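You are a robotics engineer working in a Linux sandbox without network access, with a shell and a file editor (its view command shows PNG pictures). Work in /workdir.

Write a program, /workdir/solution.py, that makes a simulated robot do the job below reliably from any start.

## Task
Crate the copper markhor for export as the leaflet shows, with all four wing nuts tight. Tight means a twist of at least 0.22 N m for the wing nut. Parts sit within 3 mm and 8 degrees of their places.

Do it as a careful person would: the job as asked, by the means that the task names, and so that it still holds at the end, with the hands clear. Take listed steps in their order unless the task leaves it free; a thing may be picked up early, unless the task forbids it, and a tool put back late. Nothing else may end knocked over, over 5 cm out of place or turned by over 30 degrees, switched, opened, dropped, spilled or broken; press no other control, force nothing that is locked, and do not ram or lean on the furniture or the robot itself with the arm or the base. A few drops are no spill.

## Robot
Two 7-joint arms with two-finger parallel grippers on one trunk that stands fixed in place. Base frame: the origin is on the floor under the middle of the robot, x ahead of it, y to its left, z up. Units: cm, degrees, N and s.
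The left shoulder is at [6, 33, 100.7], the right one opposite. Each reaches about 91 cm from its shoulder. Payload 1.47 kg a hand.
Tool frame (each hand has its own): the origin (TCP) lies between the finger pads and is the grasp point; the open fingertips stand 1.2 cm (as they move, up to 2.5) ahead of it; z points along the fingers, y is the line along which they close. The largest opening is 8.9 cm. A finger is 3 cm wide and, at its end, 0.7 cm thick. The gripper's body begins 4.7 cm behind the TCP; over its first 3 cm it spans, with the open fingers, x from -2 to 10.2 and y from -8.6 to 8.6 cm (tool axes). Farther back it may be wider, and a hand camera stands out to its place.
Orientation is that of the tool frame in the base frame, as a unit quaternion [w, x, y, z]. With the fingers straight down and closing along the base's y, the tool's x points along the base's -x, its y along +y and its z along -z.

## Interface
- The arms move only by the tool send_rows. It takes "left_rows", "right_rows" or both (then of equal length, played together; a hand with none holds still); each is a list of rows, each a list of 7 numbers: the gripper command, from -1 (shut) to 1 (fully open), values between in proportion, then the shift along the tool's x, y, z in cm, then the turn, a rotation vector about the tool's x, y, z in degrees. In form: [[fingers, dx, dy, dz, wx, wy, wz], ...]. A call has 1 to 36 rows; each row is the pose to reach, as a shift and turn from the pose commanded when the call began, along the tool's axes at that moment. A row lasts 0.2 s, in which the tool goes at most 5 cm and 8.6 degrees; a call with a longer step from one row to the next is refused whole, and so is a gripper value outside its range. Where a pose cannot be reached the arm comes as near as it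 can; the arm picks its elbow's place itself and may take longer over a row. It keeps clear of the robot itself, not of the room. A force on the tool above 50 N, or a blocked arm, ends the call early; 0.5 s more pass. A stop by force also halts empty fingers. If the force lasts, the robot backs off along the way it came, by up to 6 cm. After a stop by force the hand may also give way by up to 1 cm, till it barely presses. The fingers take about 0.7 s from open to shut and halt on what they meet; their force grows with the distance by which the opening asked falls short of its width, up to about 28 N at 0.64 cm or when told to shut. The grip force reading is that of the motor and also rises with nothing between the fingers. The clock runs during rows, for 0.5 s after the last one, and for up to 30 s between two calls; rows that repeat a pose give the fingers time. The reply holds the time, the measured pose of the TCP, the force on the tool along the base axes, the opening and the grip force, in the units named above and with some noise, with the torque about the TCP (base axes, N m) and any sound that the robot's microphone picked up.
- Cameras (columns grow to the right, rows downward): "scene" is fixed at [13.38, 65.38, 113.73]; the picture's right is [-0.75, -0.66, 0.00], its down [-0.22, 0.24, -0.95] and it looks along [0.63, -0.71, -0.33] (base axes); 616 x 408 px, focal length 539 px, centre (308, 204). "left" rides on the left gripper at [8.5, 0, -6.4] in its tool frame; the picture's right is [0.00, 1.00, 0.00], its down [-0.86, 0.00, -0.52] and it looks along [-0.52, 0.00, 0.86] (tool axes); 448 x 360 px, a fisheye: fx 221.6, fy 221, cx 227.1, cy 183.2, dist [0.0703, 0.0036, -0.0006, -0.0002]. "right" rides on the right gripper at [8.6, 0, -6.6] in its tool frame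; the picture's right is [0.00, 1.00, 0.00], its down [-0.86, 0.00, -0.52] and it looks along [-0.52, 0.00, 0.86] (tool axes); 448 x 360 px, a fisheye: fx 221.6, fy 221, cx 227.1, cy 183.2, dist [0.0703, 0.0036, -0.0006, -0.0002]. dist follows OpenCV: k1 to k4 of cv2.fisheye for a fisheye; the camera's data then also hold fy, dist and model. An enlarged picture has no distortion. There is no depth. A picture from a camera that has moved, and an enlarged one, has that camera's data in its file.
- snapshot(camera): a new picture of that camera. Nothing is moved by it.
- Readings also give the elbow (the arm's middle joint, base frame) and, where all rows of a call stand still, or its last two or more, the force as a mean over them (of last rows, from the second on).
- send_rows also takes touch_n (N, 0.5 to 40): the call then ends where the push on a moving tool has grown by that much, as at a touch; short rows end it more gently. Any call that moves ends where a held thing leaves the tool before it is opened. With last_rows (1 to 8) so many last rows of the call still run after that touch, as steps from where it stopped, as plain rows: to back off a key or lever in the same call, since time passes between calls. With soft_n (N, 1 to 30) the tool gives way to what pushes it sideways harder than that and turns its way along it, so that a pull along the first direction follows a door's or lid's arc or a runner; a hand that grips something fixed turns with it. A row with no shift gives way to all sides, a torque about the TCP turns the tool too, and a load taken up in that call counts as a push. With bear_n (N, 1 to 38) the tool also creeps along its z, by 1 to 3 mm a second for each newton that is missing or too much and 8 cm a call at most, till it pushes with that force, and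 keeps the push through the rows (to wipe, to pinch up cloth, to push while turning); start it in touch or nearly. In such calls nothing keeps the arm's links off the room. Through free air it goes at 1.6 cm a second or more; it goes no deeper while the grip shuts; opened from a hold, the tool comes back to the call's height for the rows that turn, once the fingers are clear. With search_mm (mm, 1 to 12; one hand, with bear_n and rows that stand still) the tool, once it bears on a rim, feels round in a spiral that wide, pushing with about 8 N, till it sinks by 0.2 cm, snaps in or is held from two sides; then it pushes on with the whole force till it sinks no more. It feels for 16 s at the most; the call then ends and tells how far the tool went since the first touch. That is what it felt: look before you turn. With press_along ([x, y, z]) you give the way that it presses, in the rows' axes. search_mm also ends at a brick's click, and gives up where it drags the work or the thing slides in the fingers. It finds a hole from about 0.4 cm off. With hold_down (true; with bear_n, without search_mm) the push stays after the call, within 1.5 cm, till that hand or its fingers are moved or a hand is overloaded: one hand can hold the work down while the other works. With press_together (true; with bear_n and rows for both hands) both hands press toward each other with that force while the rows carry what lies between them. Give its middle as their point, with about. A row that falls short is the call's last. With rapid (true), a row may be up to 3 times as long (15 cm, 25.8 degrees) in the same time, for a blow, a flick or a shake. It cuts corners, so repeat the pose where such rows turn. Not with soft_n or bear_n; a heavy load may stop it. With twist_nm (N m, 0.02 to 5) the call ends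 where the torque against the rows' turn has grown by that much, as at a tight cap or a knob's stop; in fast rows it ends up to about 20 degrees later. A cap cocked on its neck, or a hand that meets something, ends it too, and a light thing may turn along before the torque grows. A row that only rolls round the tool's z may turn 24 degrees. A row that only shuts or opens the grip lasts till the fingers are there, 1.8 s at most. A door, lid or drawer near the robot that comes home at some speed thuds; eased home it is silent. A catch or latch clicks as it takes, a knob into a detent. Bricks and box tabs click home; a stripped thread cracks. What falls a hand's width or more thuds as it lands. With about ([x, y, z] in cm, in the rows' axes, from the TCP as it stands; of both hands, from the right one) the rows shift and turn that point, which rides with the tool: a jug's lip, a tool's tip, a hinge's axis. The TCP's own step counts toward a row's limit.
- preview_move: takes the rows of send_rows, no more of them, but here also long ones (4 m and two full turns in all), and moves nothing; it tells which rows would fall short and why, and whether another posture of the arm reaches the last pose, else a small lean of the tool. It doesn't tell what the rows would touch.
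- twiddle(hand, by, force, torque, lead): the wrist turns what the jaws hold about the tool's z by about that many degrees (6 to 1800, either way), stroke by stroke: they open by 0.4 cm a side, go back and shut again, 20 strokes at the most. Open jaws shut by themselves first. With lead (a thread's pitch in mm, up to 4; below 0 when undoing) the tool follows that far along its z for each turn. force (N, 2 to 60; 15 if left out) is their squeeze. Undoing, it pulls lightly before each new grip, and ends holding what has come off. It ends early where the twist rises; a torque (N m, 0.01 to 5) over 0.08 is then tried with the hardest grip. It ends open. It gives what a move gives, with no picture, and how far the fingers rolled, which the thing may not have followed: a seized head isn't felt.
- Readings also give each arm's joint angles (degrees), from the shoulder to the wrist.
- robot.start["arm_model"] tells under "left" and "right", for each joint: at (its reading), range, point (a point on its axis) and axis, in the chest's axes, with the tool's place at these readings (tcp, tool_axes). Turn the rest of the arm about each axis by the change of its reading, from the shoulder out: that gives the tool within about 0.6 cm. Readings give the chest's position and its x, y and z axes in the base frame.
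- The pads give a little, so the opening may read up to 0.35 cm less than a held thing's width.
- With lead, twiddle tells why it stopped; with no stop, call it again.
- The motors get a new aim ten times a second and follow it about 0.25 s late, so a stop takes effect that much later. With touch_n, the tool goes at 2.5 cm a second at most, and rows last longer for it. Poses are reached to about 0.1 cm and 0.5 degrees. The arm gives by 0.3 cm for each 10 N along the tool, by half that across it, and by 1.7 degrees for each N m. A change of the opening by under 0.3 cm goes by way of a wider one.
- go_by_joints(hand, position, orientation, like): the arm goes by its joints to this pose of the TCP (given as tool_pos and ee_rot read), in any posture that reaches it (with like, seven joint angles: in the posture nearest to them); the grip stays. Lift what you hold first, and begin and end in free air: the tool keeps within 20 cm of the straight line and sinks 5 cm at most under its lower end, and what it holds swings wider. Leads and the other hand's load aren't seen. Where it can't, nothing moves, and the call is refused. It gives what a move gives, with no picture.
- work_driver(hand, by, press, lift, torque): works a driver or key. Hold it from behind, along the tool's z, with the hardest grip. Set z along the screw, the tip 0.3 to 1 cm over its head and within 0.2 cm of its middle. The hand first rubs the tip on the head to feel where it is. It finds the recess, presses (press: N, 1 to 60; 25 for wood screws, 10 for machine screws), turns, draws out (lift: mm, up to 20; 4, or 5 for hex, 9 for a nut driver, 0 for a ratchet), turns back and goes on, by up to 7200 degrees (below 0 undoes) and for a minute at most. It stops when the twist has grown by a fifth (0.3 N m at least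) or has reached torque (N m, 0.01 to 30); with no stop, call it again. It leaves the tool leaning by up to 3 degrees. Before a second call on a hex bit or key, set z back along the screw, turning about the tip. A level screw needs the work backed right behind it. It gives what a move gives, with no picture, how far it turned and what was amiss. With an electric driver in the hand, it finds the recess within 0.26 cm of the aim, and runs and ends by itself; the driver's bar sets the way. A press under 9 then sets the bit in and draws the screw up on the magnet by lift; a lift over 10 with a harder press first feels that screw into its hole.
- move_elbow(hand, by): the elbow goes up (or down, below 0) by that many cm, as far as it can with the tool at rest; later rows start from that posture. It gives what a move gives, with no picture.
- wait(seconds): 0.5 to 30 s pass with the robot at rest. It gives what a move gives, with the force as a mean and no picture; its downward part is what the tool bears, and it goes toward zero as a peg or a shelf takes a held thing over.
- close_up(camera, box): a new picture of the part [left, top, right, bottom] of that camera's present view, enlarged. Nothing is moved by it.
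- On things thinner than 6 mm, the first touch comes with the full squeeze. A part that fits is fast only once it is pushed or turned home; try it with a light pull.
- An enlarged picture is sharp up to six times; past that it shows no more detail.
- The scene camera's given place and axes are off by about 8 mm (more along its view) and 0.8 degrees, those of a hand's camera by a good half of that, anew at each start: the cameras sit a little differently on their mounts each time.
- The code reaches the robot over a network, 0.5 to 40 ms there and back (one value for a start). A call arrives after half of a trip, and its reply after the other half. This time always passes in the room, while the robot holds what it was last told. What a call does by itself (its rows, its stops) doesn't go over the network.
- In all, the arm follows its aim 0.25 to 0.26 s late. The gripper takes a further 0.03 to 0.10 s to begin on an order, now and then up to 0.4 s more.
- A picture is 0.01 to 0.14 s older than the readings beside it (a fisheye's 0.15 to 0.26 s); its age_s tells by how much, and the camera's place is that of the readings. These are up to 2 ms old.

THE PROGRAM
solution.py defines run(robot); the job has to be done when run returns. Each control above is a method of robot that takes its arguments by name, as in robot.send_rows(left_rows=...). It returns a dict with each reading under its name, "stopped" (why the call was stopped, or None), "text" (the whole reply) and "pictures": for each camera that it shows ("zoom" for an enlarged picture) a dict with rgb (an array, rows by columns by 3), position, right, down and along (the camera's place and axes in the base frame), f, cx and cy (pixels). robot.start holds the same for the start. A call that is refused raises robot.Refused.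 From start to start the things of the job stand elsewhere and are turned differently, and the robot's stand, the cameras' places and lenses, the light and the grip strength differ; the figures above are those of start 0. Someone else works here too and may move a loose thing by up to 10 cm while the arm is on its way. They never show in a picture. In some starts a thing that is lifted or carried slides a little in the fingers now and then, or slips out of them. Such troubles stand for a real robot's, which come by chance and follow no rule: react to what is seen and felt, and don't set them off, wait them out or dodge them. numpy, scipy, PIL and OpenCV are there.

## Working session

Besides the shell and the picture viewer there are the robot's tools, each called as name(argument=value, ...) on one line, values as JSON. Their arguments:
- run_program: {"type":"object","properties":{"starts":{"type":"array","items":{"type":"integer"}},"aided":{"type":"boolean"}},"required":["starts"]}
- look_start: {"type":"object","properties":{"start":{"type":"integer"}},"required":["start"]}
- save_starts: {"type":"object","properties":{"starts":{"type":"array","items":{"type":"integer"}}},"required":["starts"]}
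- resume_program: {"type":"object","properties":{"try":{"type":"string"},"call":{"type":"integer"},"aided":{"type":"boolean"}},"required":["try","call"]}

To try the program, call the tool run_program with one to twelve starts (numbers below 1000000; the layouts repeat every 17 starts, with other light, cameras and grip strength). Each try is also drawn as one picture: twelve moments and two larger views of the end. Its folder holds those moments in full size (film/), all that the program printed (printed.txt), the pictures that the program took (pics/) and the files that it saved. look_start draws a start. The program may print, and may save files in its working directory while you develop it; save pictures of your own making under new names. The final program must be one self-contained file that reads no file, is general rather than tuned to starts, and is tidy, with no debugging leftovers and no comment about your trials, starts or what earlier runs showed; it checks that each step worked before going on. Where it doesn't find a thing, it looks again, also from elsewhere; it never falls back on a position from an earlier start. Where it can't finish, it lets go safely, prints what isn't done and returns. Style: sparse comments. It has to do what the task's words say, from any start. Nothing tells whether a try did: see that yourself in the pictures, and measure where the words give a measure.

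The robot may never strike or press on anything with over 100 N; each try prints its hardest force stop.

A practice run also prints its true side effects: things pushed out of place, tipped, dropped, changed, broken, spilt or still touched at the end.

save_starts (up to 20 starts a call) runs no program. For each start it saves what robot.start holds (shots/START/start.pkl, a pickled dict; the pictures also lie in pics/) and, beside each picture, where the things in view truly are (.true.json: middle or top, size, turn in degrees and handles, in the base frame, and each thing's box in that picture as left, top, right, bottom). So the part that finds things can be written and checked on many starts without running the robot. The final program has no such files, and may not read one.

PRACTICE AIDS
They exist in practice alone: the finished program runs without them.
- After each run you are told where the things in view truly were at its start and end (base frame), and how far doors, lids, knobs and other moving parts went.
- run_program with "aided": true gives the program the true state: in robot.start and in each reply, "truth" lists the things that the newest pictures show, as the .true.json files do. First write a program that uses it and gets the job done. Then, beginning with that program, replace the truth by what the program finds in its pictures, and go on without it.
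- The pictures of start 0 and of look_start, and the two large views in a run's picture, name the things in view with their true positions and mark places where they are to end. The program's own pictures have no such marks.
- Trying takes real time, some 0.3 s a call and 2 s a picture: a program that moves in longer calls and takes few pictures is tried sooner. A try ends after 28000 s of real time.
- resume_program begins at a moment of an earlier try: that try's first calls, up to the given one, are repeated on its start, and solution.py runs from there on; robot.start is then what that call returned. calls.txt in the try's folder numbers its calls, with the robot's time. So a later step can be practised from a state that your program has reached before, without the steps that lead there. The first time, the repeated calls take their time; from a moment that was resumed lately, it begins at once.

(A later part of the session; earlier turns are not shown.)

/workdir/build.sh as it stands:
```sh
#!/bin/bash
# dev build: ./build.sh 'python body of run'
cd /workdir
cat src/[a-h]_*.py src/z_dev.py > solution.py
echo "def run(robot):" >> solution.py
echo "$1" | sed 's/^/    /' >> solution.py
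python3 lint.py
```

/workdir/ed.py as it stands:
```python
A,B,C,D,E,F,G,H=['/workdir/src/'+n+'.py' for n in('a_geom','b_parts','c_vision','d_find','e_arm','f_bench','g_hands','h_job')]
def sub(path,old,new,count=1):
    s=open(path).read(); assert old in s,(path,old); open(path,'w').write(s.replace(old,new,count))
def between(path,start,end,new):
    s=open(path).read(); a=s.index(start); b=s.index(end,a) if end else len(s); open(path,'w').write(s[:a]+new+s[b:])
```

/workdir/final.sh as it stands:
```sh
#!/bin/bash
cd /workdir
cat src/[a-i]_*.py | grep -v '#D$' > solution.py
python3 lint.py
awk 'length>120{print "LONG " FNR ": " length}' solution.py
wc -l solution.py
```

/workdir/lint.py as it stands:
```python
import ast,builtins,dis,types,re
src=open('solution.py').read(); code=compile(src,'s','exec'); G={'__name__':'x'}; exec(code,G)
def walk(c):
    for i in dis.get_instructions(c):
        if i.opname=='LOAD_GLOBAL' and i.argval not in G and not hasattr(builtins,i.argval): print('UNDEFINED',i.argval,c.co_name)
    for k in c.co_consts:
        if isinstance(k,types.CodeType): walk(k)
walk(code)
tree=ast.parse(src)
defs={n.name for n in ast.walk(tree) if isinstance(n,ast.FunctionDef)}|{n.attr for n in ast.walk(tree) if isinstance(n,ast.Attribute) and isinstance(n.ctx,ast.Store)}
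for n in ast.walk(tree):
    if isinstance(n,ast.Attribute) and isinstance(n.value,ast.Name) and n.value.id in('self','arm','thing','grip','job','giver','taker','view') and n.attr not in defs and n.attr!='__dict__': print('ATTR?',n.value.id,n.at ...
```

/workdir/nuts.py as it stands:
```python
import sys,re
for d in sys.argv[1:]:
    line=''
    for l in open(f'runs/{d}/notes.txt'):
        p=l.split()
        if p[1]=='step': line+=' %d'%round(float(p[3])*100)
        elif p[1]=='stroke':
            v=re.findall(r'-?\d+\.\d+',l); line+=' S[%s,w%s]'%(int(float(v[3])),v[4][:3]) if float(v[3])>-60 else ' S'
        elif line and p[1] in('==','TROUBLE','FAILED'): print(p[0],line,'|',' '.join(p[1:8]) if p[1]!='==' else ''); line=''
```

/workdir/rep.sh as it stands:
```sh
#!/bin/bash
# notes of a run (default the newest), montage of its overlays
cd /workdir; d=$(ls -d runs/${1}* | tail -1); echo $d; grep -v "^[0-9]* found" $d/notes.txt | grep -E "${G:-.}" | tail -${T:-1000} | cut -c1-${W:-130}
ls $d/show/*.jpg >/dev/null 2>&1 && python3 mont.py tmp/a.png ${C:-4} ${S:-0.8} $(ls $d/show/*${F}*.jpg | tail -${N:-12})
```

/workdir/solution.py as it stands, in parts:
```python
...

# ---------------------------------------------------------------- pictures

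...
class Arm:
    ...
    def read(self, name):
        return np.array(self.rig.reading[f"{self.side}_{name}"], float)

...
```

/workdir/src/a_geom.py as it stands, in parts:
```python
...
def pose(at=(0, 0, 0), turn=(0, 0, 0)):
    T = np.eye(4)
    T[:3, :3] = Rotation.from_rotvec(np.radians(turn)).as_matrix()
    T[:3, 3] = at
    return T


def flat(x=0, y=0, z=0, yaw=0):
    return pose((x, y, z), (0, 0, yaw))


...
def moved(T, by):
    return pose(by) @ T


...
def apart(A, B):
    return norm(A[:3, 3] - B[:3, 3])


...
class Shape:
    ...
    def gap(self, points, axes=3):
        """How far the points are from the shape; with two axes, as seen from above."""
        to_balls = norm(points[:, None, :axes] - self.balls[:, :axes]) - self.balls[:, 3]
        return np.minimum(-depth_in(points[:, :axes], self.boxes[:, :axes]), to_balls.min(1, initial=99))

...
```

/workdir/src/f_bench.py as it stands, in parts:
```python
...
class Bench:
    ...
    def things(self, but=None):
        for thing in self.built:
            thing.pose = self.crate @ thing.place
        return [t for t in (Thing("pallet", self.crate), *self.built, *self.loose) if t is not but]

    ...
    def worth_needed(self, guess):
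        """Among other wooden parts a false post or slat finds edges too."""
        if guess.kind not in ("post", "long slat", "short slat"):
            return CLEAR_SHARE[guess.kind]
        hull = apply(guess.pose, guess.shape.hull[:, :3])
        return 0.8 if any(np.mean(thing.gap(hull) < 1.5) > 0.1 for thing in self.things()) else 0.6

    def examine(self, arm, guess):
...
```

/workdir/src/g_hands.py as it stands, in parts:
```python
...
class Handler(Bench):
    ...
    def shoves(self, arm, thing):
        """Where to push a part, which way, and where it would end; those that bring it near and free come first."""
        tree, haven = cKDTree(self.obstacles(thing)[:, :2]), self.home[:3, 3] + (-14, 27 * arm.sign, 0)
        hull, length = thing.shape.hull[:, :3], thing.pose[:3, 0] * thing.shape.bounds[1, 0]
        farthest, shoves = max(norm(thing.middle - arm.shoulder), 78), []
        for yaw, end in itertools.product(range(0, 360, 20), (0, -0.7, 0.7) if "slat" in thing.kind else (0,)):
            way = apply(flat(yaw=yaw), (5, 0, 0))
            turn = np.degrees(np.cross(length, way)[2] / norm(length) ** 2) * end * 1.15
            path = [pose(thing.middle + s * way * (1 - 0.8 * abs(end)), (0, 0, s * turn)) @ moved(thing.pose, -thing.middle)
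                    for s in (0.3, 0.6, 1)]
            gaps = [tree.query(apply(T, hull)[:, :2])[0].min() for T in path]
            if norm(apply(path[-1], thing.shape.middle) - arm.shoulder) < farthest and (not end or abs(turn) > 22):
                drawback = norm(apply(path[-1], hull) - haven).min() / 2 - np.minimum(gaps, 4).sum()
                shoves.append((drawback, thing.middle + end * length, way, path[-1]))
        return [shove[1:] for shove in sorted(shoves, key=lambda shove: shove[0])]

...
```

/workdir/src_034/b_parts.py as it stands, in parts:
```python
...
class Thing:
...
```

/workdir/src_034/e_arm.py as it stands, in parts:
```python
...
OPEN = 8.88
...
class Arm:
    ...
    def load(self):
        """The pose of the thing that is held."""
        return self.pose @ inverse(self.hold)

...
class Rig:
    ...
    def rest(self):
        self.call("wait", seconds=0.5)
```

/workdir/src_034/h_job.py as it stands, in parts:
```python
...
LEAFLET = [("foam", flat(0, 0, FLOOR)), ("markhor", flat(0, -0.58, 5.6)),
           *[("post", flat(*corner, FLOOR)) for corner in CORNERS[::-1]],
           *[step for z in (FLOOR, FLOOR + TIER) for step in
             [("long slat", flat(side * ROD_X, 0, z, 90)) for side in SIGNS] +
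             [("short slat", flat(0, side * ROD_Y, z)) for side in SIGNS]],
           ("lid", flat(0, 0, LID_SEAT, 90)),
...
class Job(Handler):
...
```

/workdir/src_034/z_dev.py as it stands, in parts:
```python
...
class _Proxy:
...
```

```bash
cd /workdir; python3 - <<'EOF'
from ed import *
sub(G,'''            path = [pose(thing.middle + s * way * (1 - 0.8 * abs(end)), (0, 0, s * turn)) @ moved(thing.pose, -thing.middle)
                    for s in (0.3, 0.6, 1)]
''','''            shift, centred = way * (1 - 0.8 * abs(end)), moved(thing.pose, -thing.middle)
            path = [flat(*(thing.middle + s * shift), s * turn) @ centred for s in (0.3, 0.6, 1)]
''')
EOF
./final.sh; cat src/x_nut.py | head -8; sed -n 498,502p runs/034_start14/calls.txt; cat > src/x_res.py <<'EOF'
def resumed(robot,run,n):
    first=pickle.load(open(f'/workdir/runs/{run}/start.pkl','rb'))
    job=Job(_Proxy(robot,first)); S=pickle.load(open(f'/workdir/runs/{run}/state_{n}.pkl','rb'))
    def th(k,T,s,p):
        t=Thing(k,T,s); t.place=None if p is None else min((q for kk,q in LEAFLET if kk==k),key=lambda q:apart(q,p)); return t
    job.table,job.crate,job.home,job.bias,job.spots=[S[k] for k in('table','crate','home','bias','spots')]
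    job.loose,job.built=[[th(*t) for t in S[k]] for k in('loose','built')]
    for k,(e,g,o) in S['cams'].items(): a=job.rig.arms[k]; a.camera.error,a.camera.gain,a.offset=e,g,o
    job.rig.reading=S['reading']; job.rig.rest()
    for a in job.rig.arms.values(): a.grip=2*a.width/OPEN-1
    job.look_round=lambda:None
    return job
EOF
grep -n "pickle.load\|resum" -r rep.sh src/x_*.py | head
```

```text
1808 solution.py
def nut_test(job,cycles):
    j=job; j.find_pallet(); j.crate=j.home=j.calibrate(j.right); j.table=j.crate[2,3]; m=j.crate[:2,3]
    j.survey(j.right,("foam","markhor"),m+(-15,0),(14,24)); j.survey(j.right,("lid","wing nut"),m+(-3,-28),(24,22))
    j.spots=[t.middle[:2] for t in j.loose if t.kind=='wing nut']
    for k in COUNTS: COUNTS[k]=sum(t.kind==k for t in j.loose)
    arm=j.right; rng=_DROP['rng']; nut=min(j.stock('wing nut'),key=lambda t:norm(t.middle[:2]-(58,-33))); home=nut.pose
    others=[t for t in j.loose if t is not nut]
    def refind(p,h):
498 689.3 s close_up
499 689.7 s close_up
500 689.7 s close_up
501 691.0 s send_rows
502 693.4 s go_by_joints
src/x_res.py:1:def resumed(robot,run,n):
src/x_res.py:2:    first=pickle.load(open(f'/workdir/runs/{run}/start.pkl','rb'))
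src/x_res.py:3:    job=Job(_Proxy(robot,first)); S=pickle.load(open(f'/workdir/runs/{run}/state_{n}.pkl','rb'))
```

```bash
cd /workdir; cat > mkres.py <<'EOF'
import sys,pickle,base64,zlib,subprocess
run,n,body=sys.argv[1:4]
first=pickle.load(open(f'runs/{run}/start.pkl','rb')); S=pickle.load(open(f'runs/{run}/state_{n}.pkl','rb'))
for p in first['pictures'].values(): p['rgb']=p['rgb']*0
subprocess.run(['./build.sh',body])
x=open('src/x_res.py').read().replace("pickle.load(open(f'/workdir/runs/{run}/start.pkl','rb'))","_BLOB[0]").replace("pickle.load(open(f'/workdir/runs/{run}/state_{n}.pkl','rb'))","_BLOB[1]")
open('solution.py','a').write("import zlib,base64\n_BLOB=pickle.loads(zlib.decompress(base64.b64decode(%r)))\n"%base64.b64encode(zlib.compress(pickle.dumps((first,S))))+x)
EOF
python3 mkres.py 034_start14 500 'job=resumed(robot,0,0); LEAFLET[12:]=[]; job.tight=4; job.tighten=job.put_back=lambda *a:1/0; dev(job.work); job.stand_clear()'; wc solution.py
```

```text
UNDEFINED resumed run
  1918  11463 106077 solution.py
```

resume_program(try="034_start14", call=500)

```text
start 14: the program ran to its end; ended at 952 s after 114 calls; force stops 0; side effects: none; picture: runs/035_start14/film.png
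truly, at the start (base frame, cm): foam bed middle [60.2, 4.8, 75.6], turned -88.0 degrees; copper markhor miniature middle [60.1, -8.1, 76.0], turned -5.0 degrees; grooved post middle [57.9, 20.2, 77.7], turned -84.0 degrees; grooved post middle [73.0, 9.5, 77.7], turned -97.0 degrees; grooved post middle [66.9, 20.8, 77.7], turned -75.0 degrees; grooved post middle [58.7, 14.3, 77.7], turned -109.0 degrees; long slat middle [72.4, 21.2, 75.8], turned -103.0 degrees; long slat middle [77.0, 25.0, 75.8], turned -90.0 degrees; long slat middle [86.3, 23.5, 75.8], turned -90.0 degrees; long slat middle [84.0, 25.0, 75.8], turned -90.0 degrees; short slat middle [56.0, 31.5, 75.8], turned -90.0 degrees; short slat middle [59.5, 31.5, 75.8], turned -90.0 degrees; short slat middle [63.0, 31.5, 75.8], turned -90.0 degrees; short slat middle [66.5, 31.5, 75.8], turned -90.0 degrees; crate lid middle [71.5, -33.5, 75.2], turned -92.0 degrees; wing nut middle [60.2, -26.3, 74.9], turned -78.0 degrees
truly, at the end (base frame, cm): foam bed middle [57.2, -5.0, 77.8], turned -90.0 degrees; copper markhor miniature middle [57.1, -5.5, 79.6], turned 1.0 degrees; grooved post middle [50.7, 4.4, 79.9], turned -91.0 degrees; grooved post middle [71.8, -14.3, 77.7], turned -90.0 degrees; grooved post middle [50.8, -14.5, 79.9], turned -179.0 degrees; grooved post middle [63.6, 4.4, 79.9], turned -89.0 degrees; long slat middle [50.8, -5.1, 78.0], turned -90.0 degrees; long slat middle [63.7, -4.9, 78.0], turned -89.0 degrees; long slat middle [63.7, -4.9, 81.7], turned -90.0 degrees; long slat middle [50.7, -5.2, 83.5], turned 90.0 degrees; short slat middle [57.3, -14.5, 78.0], turned -180.0 degrees; short slat middle [57.2, 4.4, 78.0], turned 0.0 degrees; short slat middle [63.0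, 31.5, 75.8], turned -90.0 degrees; short slat middle [66.5, 31.5, 75.8], turned -90.0 degrees; crate lid middle [71.5, -33.5, 75.2], turned -92.0 degrees; wing nut middle [60.2, -26.3, 74.9], turned -78.0 degrees
FAILED list index out of range
```

```bash
cd /workdir; grep -v "shares" runs/035_start14/notes.txt | cut -c1-170; ls runs/035_start14/show | tr '\n' ' '
```

```text
11 guess long slat 0.45 [56.88 5.89 80.63] 8.98
20 examine long slat 0.49 [57.02 5.42 79.53] 87.61
29 guess long slat 0.86 [85.44 23.34 74.50] 88.13
38 examine long slat 0.75 [85.47 23.42 74.56] 78.51
43 pulled [-4.70 -1.71 0.00] <88.58 31.00 76.76|173.9 -0.0 46.6> [-5.66 -2.03 0.01] [-0.70 0.60 0.10]
55 guess long slat 0.75 [83.10 22.80 74.53] 90.96
64 examine long slat 0.80 [83.12 22.82 74.62] 90.77
64 choose long slat left <-0.89 2.23 1.42|79.7 -8.4 -10.0> <59.03 15.96 86.83|45.0 0.0 0.0> 0.12
69 check long slat 0.88 <-0.19 -0.05 0.01|0.0 -0.1 0.0>
72 gripped long slat 2.73 <0.03 -0.07 -0.14|0.3 -0.2 -0.0> [0.00 0.30 0.50]
82 check long slat 0.95 <0.33 0.23 0.11|0.0 -0.5 0.1>
85 gripped long slat 0.62 <-0.08 -0.05 0.07|0.0 -0.1 -0.0> [0.30 0.30 -0.70]
94 crate right 0.64 <57.24 -5.06 73.85|0.0 0.0 0.5>
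95 crate left 0.68 <56.96 -4.90 73.87|-0.0 0.4 0.2>
97 sight long slat 0.77 <-0.05 -0.01 -0.48|-0.2 -0.3 0.2>
99 swept <0.05 -0.04 -1.56|-0.0 -0.1 0.1> [-0.80 -0.20 0.00]
101 crate left 0.69 <57.24 -5.02 73.85|0.0 0.0 0.5>
103 sight long slat 0.89 <0.11 -0.07 -0.02|-1.7 0.5 0.1>
103 ends [-8.44 -0.10 -1.52 8.76 -0.10 -1.65]
104 down <-0.03 -0.08 -0.02|-0.5 0.2 0.0> [-0.70 -0.60 0.50]
108 crate right 0.60 <57.22 -5.07 73.84|0.0 0.0 0.4>
109 crate left 0.68 <56.95 -4.84 73.87|0.1 0.4 0.2>
111 sight long slat 0.92 <0.00 -0.18 0.01|-1.8 0.2 0.1>
111   off long slat [0.08 0.14 0.06 1.82]
111 == 12 built; real 634 s, clock 945
111 FAILED IndexError list index out of range
0020_longslat_l0.jpg 0020_longslat_l1.jpg 0038_longslat_l0.jpg 0038_longslat_l1.jpg 0064_longslat_l0.jpg 0064_longslat_l1.jpg 0069_longslat_l.jpg 0082_longslat_r.jpg 0094_crate_r.jpg 0095_crate_l.jpg 0097_longslat_l.jpg 0097_longslat_r.jpg 0101_crate_l.jpg 0103_longslat_l.jpg 0103_longslat_r.jpg 0108_crate_r.jpg 0109_crate_l.jpg 0111_longslat_l.jpg 0111_longslat_r.jpg 
```

View /workdir/runs/035_start14/film.png

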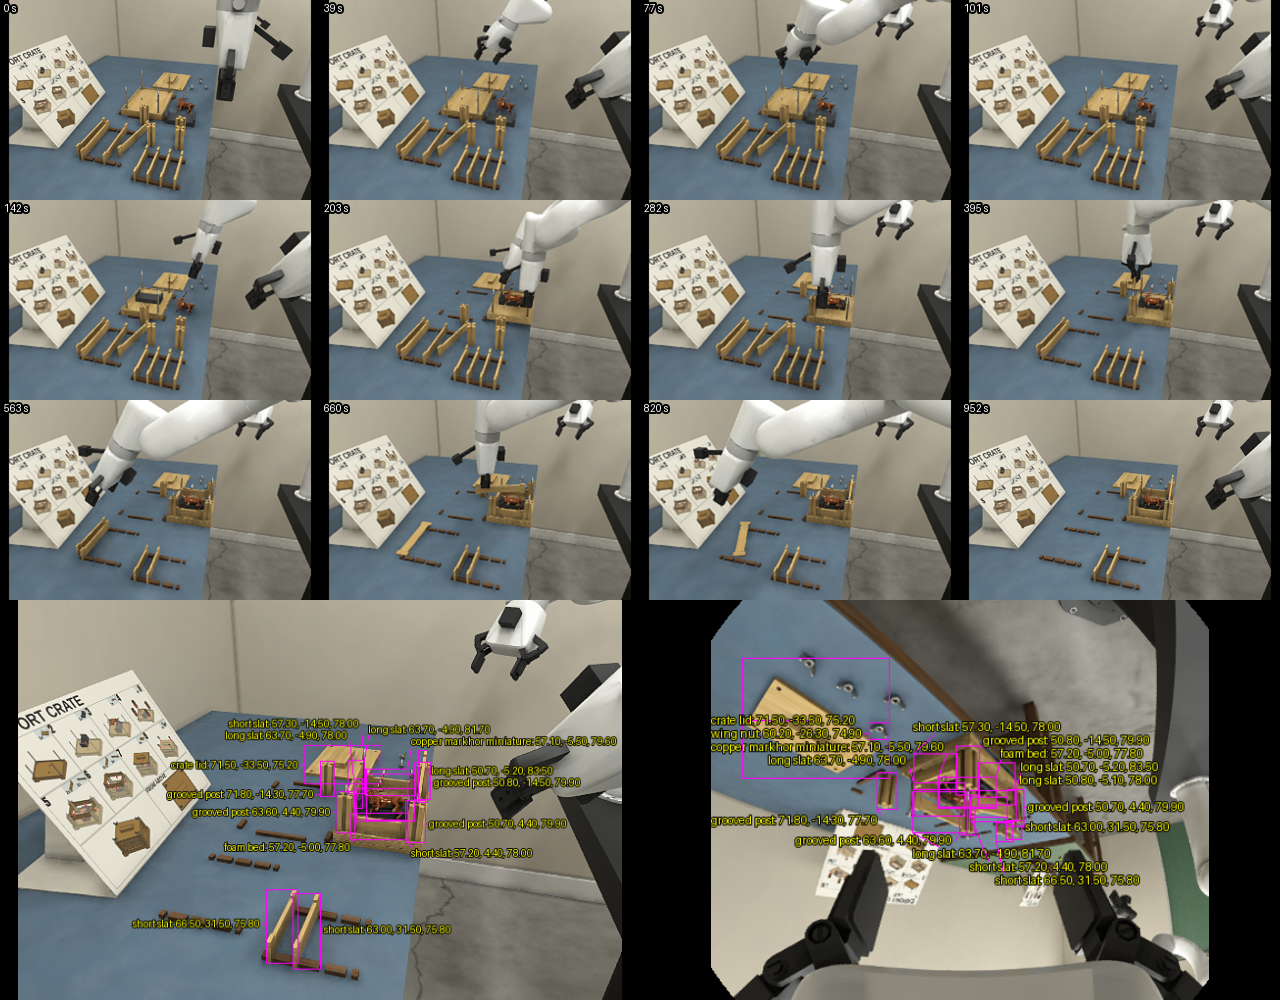

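```bash
cd /workdir; python3 - <<'EOF'
from ed import *
sub(F,'''        return 0.8 if any(np.mean(thing.gap(hull) < 1.5) > 0.1 for thing in self.things()) else 0.6
''','''        near = [thing for thing in self.things() if np.mean(thing.gap(hull) < 1.5) > 0.1]
        return max([0.7 if thing in self.loose else 0.8 for thing in near], default=0.6)
''')
EOF
./final.sh; ./build.sh 'job=make_job(robot); dev(job.work); job.stand_clear()'
```

```text
1809 solution.py
```

run_program(starts=[15,16])

```text
start 15: the program ran to its end; ended at 1836 s after 1431 calls; force stops 0; side effects: none; picture: runs/036_start15/film.png
truly, at the start (base frame, cm): foam bed middle [57.6, 3.3, 75.6], turned -72.0 degrees; copper markhor miniature middle [58.4, -13.5, 76.0], turned 0.0 degrees; grooved post middle [53.5, 20.0, 77.7], turned -111.0 degrees; grooved post middle [68.5, 12.4, 77.7], turned -110.0 degrees; grooved post middle [61.9, 19.1, 77.7], turned -107.0 degrees; grooved post middle [58.2, 13.9, 77.7], turned -107.0 degrees; long slat middle [70.1, 24.8, 75.8], turned -89.0 degrees; long slat middle [72.9, 28.1, 75.8], turned -93.0 degrees; long slat middle [80.2, 22.3, 75.8], turned -87.0 degrees; long slat middle [84.1, 26.6, 75.8], turned -88.0 degrees; short slat middle [56.0, 31.5, 75.8], turned -90.0 degrees; short slat middle [59.5, 31.5, 75.8], turned -90.0 degrees; short slat middle [63.0, 31.5, 75.8], turned -90.0 degrees; short slat middle [66.5, 31.5, 75.8], turned -90.0 degrees; crate lid middle [73.8, -31.7, 75.2], turned -84.0 degrees; wing nut middle [58.6, -25.0, 74.9], turned -58.0 degrees
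truly, at the end (base frame, cm): foam bed middle [75.5, -5.0, 77.8], turned -90.0 degrees; copper markhor miniature middle [75.5, -5.5, 79.6], turned 0.0 degrees; grooved post middle [69.0, -14.3, 79.9], turned 179.0 degrees; grooved post middle [81.8, -14.4, 79.9], turned -90.0 degrees; grooved post middle [69.3, 4.5, 79.9], turned -93.0 degrees; grooved post middle [82.0, 4.3, 79.9], turned -90.0 degrees; long slat middle [69.1, -4.9, 78.0], turned 89.0 degrees; long slat middle [69.1, -4.9, 81.7], turned -91.0 degrees; long slat middle [81.9, -5.0, 78.0], turned -91.0 degrees; long slat middle [81.9, -5.1, 81.7], turned -91.0 degrees; short slat middle [75.5, -14.4, 78.0], turned 179.0 degrees; short slat middle [75.6, 4.4, 78.0], turned -1.0 degrees; short slat middle [75.4, -14.4, 81.7], turned 179.0 degrees; short slat middle [75.6, 4.4, 81.7], turned -1.0 degrees; crate lid middle [75.5, -4.9, 84.8], turned 90.0 degrees; wing nut middle [69.0, -14.3, 85.3], turned -41.0 degrees
Setback: the wing nut was not gripped by its hub.

start 16: the program ran to its end; ended at 1924 s after 1477 calls; force stops 0; side effects: none; picture: runs/036_start16/film.png
truly, at the start (base frame, cm): foam bed middle [57.0, 6.3, 75.6], turned -84.0 degrees; copper markhor miniature middle [57.0, -7.6, 76.0], turned 2.0 degrees; grooved post middle [57.3, 20.9, 77.7], turned -87.0 degrees; grooved post middle [69.3, 15.3, 77.7], turned -78.0 degrees; grooved post middle [56.9, 12.5, 77.7], turned -91.0 degrees; grooved post middle [63.1, 14.6, 77.7], turned -104.0 degrees; long slat middle [73.5, 25.0, 75.8], turned -90.0 degrees; long slat middle [77.0, 25.0, 75.8], turned -90.0 degrees; long slat middle [90.0, 22.1, 75.8], turned -106.0 degrees; long slat middle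 [84.0, 25.0, 75.8], turned -90.0 degrees; short slat middle [56.0, 31.5, 75.8], turned -90.0 degrees; short slat middle [59.5, 31.5, 75.8], turned -90.0 degrees; short slat middle [63.0, 31.5, 75.8], turned -90.0 degrees; short slat middle [66.5, 31.5, 75.8], turned -90.0 degrees; crate lid middle [76.9, -37.1, 75.2], turned -66.0 degrees; wing nut middle [59.7, -24.0, 74.9], turned -75.0 degrees
truly, at the end (base frame, cm): foam bed middle [75.3, -5.2, 77.8], turned -90.0 degrees; copper markhor miniature middle [75.2, -5.6, 79.6], turned 0.0 degrees; grooved post middle [69.0, -14.6, 79.9], turned -180.0 degrees; grooved post middle [69.0, 4.2, 79.9], turned -91.0 degrees; grooved post middle [81.7, 4.1, 79.9], turned -87.0 degrees; grooved post middle [81.8, -14.7, 79.9], turned -90.0 degrees; long slat middle [68.9, -5.2, 78.0], turned -90.0 degrees; long slat middle [81.7, -5.3, 78.0], turned -90.0 degrees; long slat middle [81.7, -5.3, 81.7], turned 90.0 degrees; long slat middle [68.9, -5.3, 81.7], turned 90.0 degrees; short slat middle [75.4, -14.6, 78.0], turned 180.0 degrees; short slat middle [75.3, 4.1, 78.0], turned 0.0 degrees; short slat middle [75.4, -14.7, 81.7], turned 180.0 degrees; short slat middle [75.4, 4.1, 81.7], turned 0.0 degrees; crate lid middle [75.3, -5.2, 84.8], turned -90.0 degrees; wing nut middle [68.9, -14.6, 85.3], turned -41.0 degrees
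```

```bash
cd /workdir; grep -n -B22 -A25 "TROUBLE" runs/036_start15/notes.txt | grep -v "shares" | cut -c1-150; python3 nuts.py 036_start15 036_start16 034_start13 | cut -c1-220; grep "choose long\|gripped long" runs/036_start1[56]/notes.txt | cut -c1-170
```

```text
587-958 step 40.28 0.35 1.34
588-961 step 37.28 0.39 1.34
589-961 stroke [0.00 0.00 -0.04] 37.28 1.34 [1.80 1.90 -3.90]
590-964 == 19 built; real 1811 s, clock 1212
592-971 crate left 0.73 <56.92 -4.90 73.76|0.1 -0.1 0.5>
594-972 crate left 0.73 <56.92 -4.91 73.75|0.0 0.0 0.5>
595-977 nut [0.92] <-0.01 0.04 0.33|0.0 0.0 148.5>
596-980 lid felt 0.06
597-983 stroke [-0.07 -0.00 0.13] -70.29 1.37 [-1.10 1.00 2.80]
598-988 stroke [0.08 -0.00 0.23] -70.06 1.39 [-1.70 4.50 2.30]
599-993 stroke [-0.05 -0.09 0.02] -70.13 1.37 [-1.40 3.30 -0.10]
600-998 stroke [-0.02 0.15 -0.12] -70.30 1.38 [-1.90 1.00 -0.50]
601-1002 stroke [0.02 0.09 -0.07] -70.10 1.38 [1.30 1.40 0.20]
602-1007 stroke [-0.05 0.08 0.02] -70.38 1.42 [-2.50 1.10 -0.40]
603-1012 stroke [0.04 -0.12 0.12] -69.84 1.41 [0.90 -0.90 -0.60]
604-1017 stroke [-0.12 0.02 0.01] -70.12 1.42 [-2.30 1.00 1.80]
605-1022 stroke [0.05 -0.04 0.01] -70.00 1.35 [1.60 -1.60 0.60]
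606-1027 stroke [-0.12 0.08 -0.08] -69.92 1.36 [-2.50 1.70 1.10]
607-1031 stroke [0.06 0.02 -0.04] -70.22 1.31 [1.60 0.00 0.30]
608-1036 stroke [-0.05 0.01 -0.06] -69.90 1.32 [-1.80 1.50 0.70]
609:1040 TROUBLE the wing nut was not gripped by its hub
611-1048 crate right 0.76 <56.40 -4.61 73.75|-0.0 -0.1 -3.4>
613-1049 crate right 0.78 <56.38 -4.60 73.76|0.0 0.0 -3.5>
615-1053 crate left 0.73 <56.39 -4.58 73.77|0.1 -0.1 -3.6>
617-1054 crate left 0.73 <56.37 -4.58 73.77|0.0 0.0 -3.6>
618-1059 nut [0.96] <-0.01 0.04 -0.26|0.0 0.0 164.5>
619-1062 lid felt 0.04
620-1070 holding [-0.00 0.03 -1.19] [-4.00 -0.50 8.60]
621-1071 step 9.08 0.00 1.39
622-1072 step 5.08 0.01 1.39
623-1073 step 1.08 0.05 1.39
624-1074 step -2.98 0.02 1.39
625-1075 step -6.86 0.00 1.39
626-1076 step -11.03 -0.02 1.39
627-1077 step -15.14 0.04 1.39
628-1078 step -19.04 0.03 1.39
629-1079 step -22.78 0.04 1.39
630-1079 stroke [-0.07 0.00 0.06] -22.78 1.39 [-0.60 -0.40 -1.30]
631-1080 stroke [-0.09 -0.01 0.06] -70.58 1.39 [0.70 -1.70 -3.30]
632-1085 stroke [0.11 0.11 -0.07] -70.39 1.39 [0.00 2.10 0.10]
633-1090   ~ row 5 (left hand): the torque grew by the amount asked []
634-1091 step 44.75 0.21 1.31
840  S S S S S S S S S S S S 7 10 10 12 17 17 18 17 13 25 28 26 28 30 28 36 36 33 35 31 35 35 38 S | 
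964  -1 2 4 2 -3 0 0 -1 4 S[-47,w1.4] S S S S S S S S S S S S 12 17 13 19 25 19 30 S 24 28 25 32 32 22 34 35 25 36 35 39 S[37,w1.3] | 
1040  S S S S S S S S S S S S | TROUBLE the wing nut was not gripped
1125  0 1 5 2 0 -2 4 3 4 S[-22,w1.3] S S 21 18 26 29 23 34 36 31 35 33 33 36 33 37 35 44 S[-27,w1.3] | 
1233  S S S S S S S S S S S S 1 0 3 4 -5 3 6 8 13 20 17 24 31 35 29 27 32 38 S[-37,w1.3] | 
1273  5 1 -7 -8 24 18 35 36 39 S[91,w1.3] | 
1318  7 7 0 -10 11 11 20 34 36 27 34 60 S[-2,w1.4] | 
1352  6 0 -6 -1 39 S[-27,w1.3] | 
1400  9 0 -4 -5 7 22 23 36 30 36 33 34 40 S | 
881  S S S S S S S S S S S S -2 -2 15 12 16 17 19 23 23 27 28 28 30 24 27 36 34 31 30 34 42 S | 
1004  S S S S S S S S S S S S 3 -6 -8 19 25 S 21 20 28 29 28 29 34 29 36 37 36 36 36 36 36 38 S[27,w1.3] | 
1131  S S S S S S S S S S S S 1 -1 -2 2 7 0 3 -3 1 S 19 22 29 23 21 30 30 33 36 32 36 35 37 40 S[-23,w1.3] | 
1245  S S S S S S S S S S S S 0 3 1 6 -1 -4 9 6 6 11 7 7 17 23 28 30 36 32 32 33 37 39 S[-39,w1.3] | 
1289  1 5 -3 -4 17 26 26 S 35 38 S[93,w1.3] | 
1339  1 0 -2 -2 14 22 26 34 32 35 37 34 40 S[-11,w1.3] | 
1374  7 4 3 -3 19 48 S[-31,w1.4] | 
1423  8 2 -1 -7 17 24 36 32 32 34 37 41 S | 
1046  S S S S S S S S S S S S -1 0 0 12 16 20 17 20 23 26 25 30 30 21 36 35 35 35 35 32 37 34 39 S[-59,w1.3] | 
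1169  S S S S S S S S S S S S 5 12 16 26 25 S 30 26 24 27 34 36 29 36 31 33 31 33 35 38 S[37,w1.3] | 
1287  S S S S S S S S S S S S 0 0 2 5 2 -2 3 4 4 S 14 19 25 26 28 33 31 29 36 34 35 40 S[-8,w1.4] | 
1399  S S S S S S S S S S S S 3 6 4 3 -5 -1 -4 4 0 S[23,w1.3] -8 21 26 32 34 34 35 35 35 34 38 S[-42,w1.3] | 
1439  3 -4 -3 -4 29 29 35 28 38 S[95,w1.3] | 
1487  1 -1 -1 -3 20 27 32 34 33 31 29 35 39 S[-3,w1.3] | 
1528  2 4 -1 -7 27 37 34 38 S[-18,w1.3] | 
1580  8 4 1 -6 18 32 33 33 31 36 37 35 44 S | 
runs/036_start15/notes.txt:274 choose long slat left <5.40 0.00 4.17|180.0 0.0 0.0> <50.54 -5.08 76.09|0.0 0.0 -88.9> 0.31
runs/036_start15/notes.txt:282 gripped long slat 0.59 <-0.00 0.11 0.07|-0.2 0.3 0.4> [0.00 -0.20 0.50]
runs/036_start15/notes.txt:307 choose long slat left <5.40 0.25 4.16|172.0 0.0 0.0> <63.19 -4.81 76.07|0.0 0.0 91.0> 0.67
runs/036_start15/notes.txt:316 gripped long slat 0.58 <0.01 -0.14 0.02|0.2 0.1 0.2> [-3.00 -0.30 1.10]
runs/036_start15/notes.txt:406 choose long slat left <5.40 0.00 4.17|180.0 0.0 0.0> <50.59 -5.06 79.79|0.0 0.0 -89.0> 0.67
runs/036_start15/notes.txt:416 gripped long slat 0.64 <0.05 -0.30 -0.19|0.6 0.2 0.7> [4.20 0.50 0.40]
runs/036_start15/notes.txt:440 choose long slat left <3.40 0.49 4.11|164.0 0.0 0.0> <63.19 -4.87 79.81|0.0 0.0 90.9> 0.67
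runs/036_start15/notes.txt:449 gripped long slat 0.61 <-0.04 -0.35 0.09|1.0 -0.1 -0.1> [-10.40 -0.80 2.90]
runs/036_start16/notes.txt:293 choose long slat left <5.40 0.00 4.17|180.0 0.0 0.0> <50.95 -4.95 76.05|0.0 0.0 -89.6> 0.67
runs/036_start16/notes.txt:301 gripped long slat 0.59 <0.05 -0.02 0.14|0.1 0.1 0.0> [-0.30 0.60 0.00]
runs/036_start16/notes.txt:325 choose long slat left <5.40 0.00 4.17|180.0 0.0 0.0> <63.63 -4.85 76.05|0.0 0.0 90.3> 0.67
runs/036_start16/notes.txt:335 gripped long slat 0.59 <0.16 0.04 -0.11|-0.2 0.0 -0.0> [0.40 -0.60 0.10]
runs/036_start16/notes.txt:429 choose long slat left <4.90 0.49 4.11|164.0 0.0 0.0> <50.96 -4.84 79.72|-0.0 -0.0 -90.0> 0.67
runs/036_start16/notes.txt:439 gripped long slat 0.62 <-0.06 -0.40 -0.06|0.5 0.2 0.2> [-3.80 1.30 1.30]
runs/036_start16/notes.txt:464 choose long slat left <5.40 -0.94 3.91|-148.0 -0.0 -0.0> <63.71 -4.83 79.75|0.0 0.0 89.9> 0.67
runs/036_start16/notes.txt:473 gripped long slat 0.61 <0.06 0.03 -0.05|0.1 -0.4 -0.4> [0.70 1.80 0.90]
```

View /workdir/runs/036_start15/film.png

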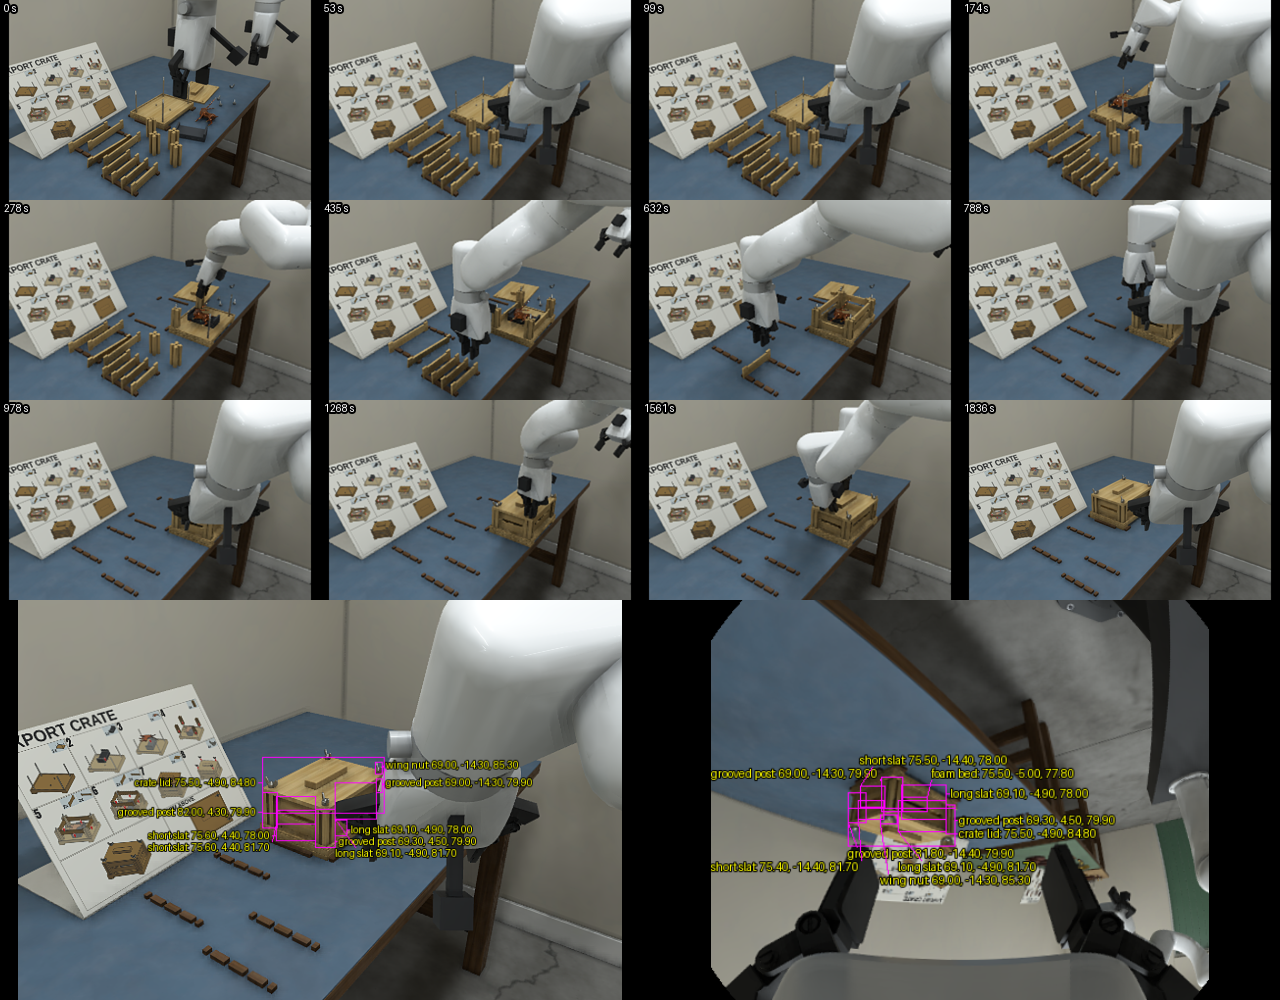

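View /workdir/runs/036_start16/film.png

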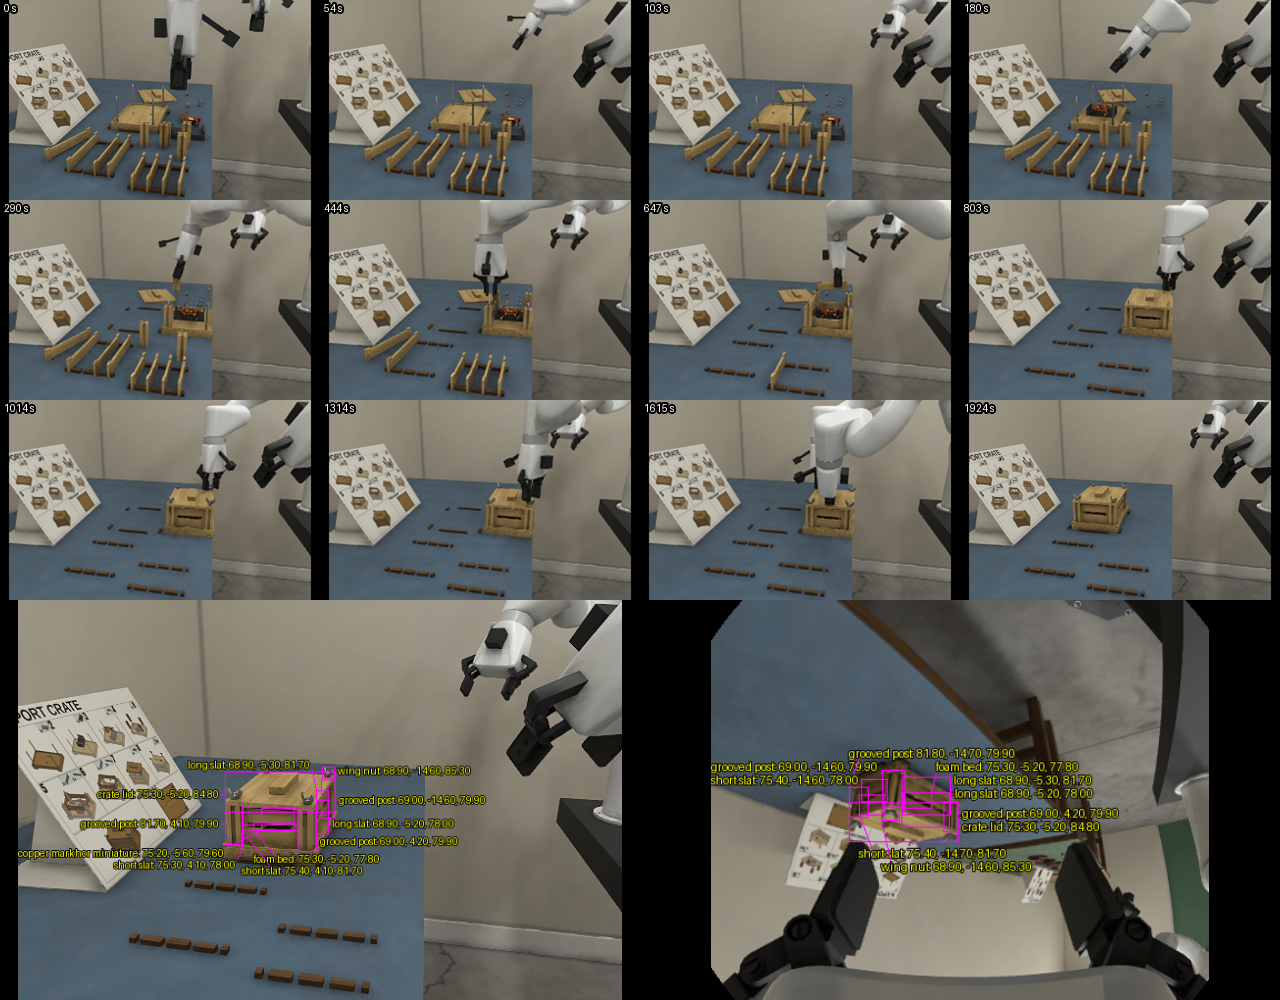

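```bash
cd /workdir; grep -ih "crack\|thud\|click" runs/03[2-6]*/texts.txt | grep -o "[^|]*\(crack\|thud\|click\)[^|]*" | sort | uniq -c | head; ./final.sh; cat > unused.py <<'EOF'
import ast,re,collections
src=open('solution.py').read(); tree=ast.parse(src)
loads=collections.Counter([n.id for n in ast.walk(tree) if isinstance(n,ast.Name) and isinstance(n.ctx,ast.Load)]+[n.attr for n in ast.walk(tree) if isinstance(n,ast.Attribute) and isinstance(n.ctx,ast.Load)])
for n in ast.walk(tree):
    if isinstance(n,(ast.FunctionDef,ast.ClassDef)) and not loads[n.name] and n.name not in('run','__init__'): print('unused def',n.name)
    if isinstance(n,ast.Attribute) and isinstance(n.ctx,ast.Store) and not loads[n.attr]: print('unused attr',n.attr,n.lineno)
    if isinstance(n,(ast.Import,ast.ImportFrom)):
        for a in n.names:
            if not loads[a.asname or a.name]: print('unused import',a.name)
for n in tree.body:
    if isinstance(n,ast.Assign):
        for t in ast.walk(n):
            if isinstance(t,ast.Name) and isinstance(t.ctx,ast.Store) and not loads[t.id]: print('unused global',t.id)
for f in ast.walk(tree):
    if isinstance(f,ast.FunctionDef):
        L={n.id for n in ast.walk(f) if isinstance(n,ast.Name) and isinstance(n.ctx,ast.Load)}
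        S={n.id for n in ast.walk(f) if isinstance(n,ast.Name) and isinstance(n.ctx,ast.Store)}|{a.arg for a in f.args.args}
        for v in S-L-{'_','self'}: print('unused local',f.name,v)
EOF
python3 unused.py; grep -n "#" solution.py; grep -n "open(\|pickle\|import" solution.py; python3 - <<'EOF'
import re
s=open('/workdir/solution.py').read()
print([s[:m.start()].count('\n') for m in re.finditer(r'\n\n\n\n',s)], [s[:m.start()].count('\n') for m in re.finditer(r'[^\n]\n\n?(def |class )',s)])
EOF
```

```text
      2  heard: thud
1809 solution.py
24:# ---------------------------------------------------------------- geometry
209:# ---------------------------------------------------------------- the kit
320:# ---------------------------------------------------------------- pictures
563:# ---------------------------------------------------------------- the robot
812:# ---------------------------------------------------------------- finding things
1118:# ---------------------------------------------------------------- handling things
1153:# For each kind: the usual hand, grips, the height from which it has to fit closely, how it may
1154:# lie in the hand, the force that seats it, and how far it may end off (x, y, height, angle).
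1175:# Grips with which a fallen or distant part is stood on a free spot, and its lean when it is let go.
1189:# A slat's way into the grooves: shift toward the hand, shift sideways, heights of the far and the near end.
1476:# ---------------------------------------------------------------- the job
5:import copy
6:import itertools
7:from collections import namedtuple
9:import cv2
10:import numpy as np
11:from scipy.ndimage import maximum_filter1d
12:from scipy.spatial import cKDTree
13:from scipy.spatial.transform import Rotation
[] [23, 319, 1117]
```

```bash
cd /workdir; cp solution.py final_v1.py; md5sum solution.py
```

```text
5e9f63150f6a041819b04c34594454e0  solution.py
```

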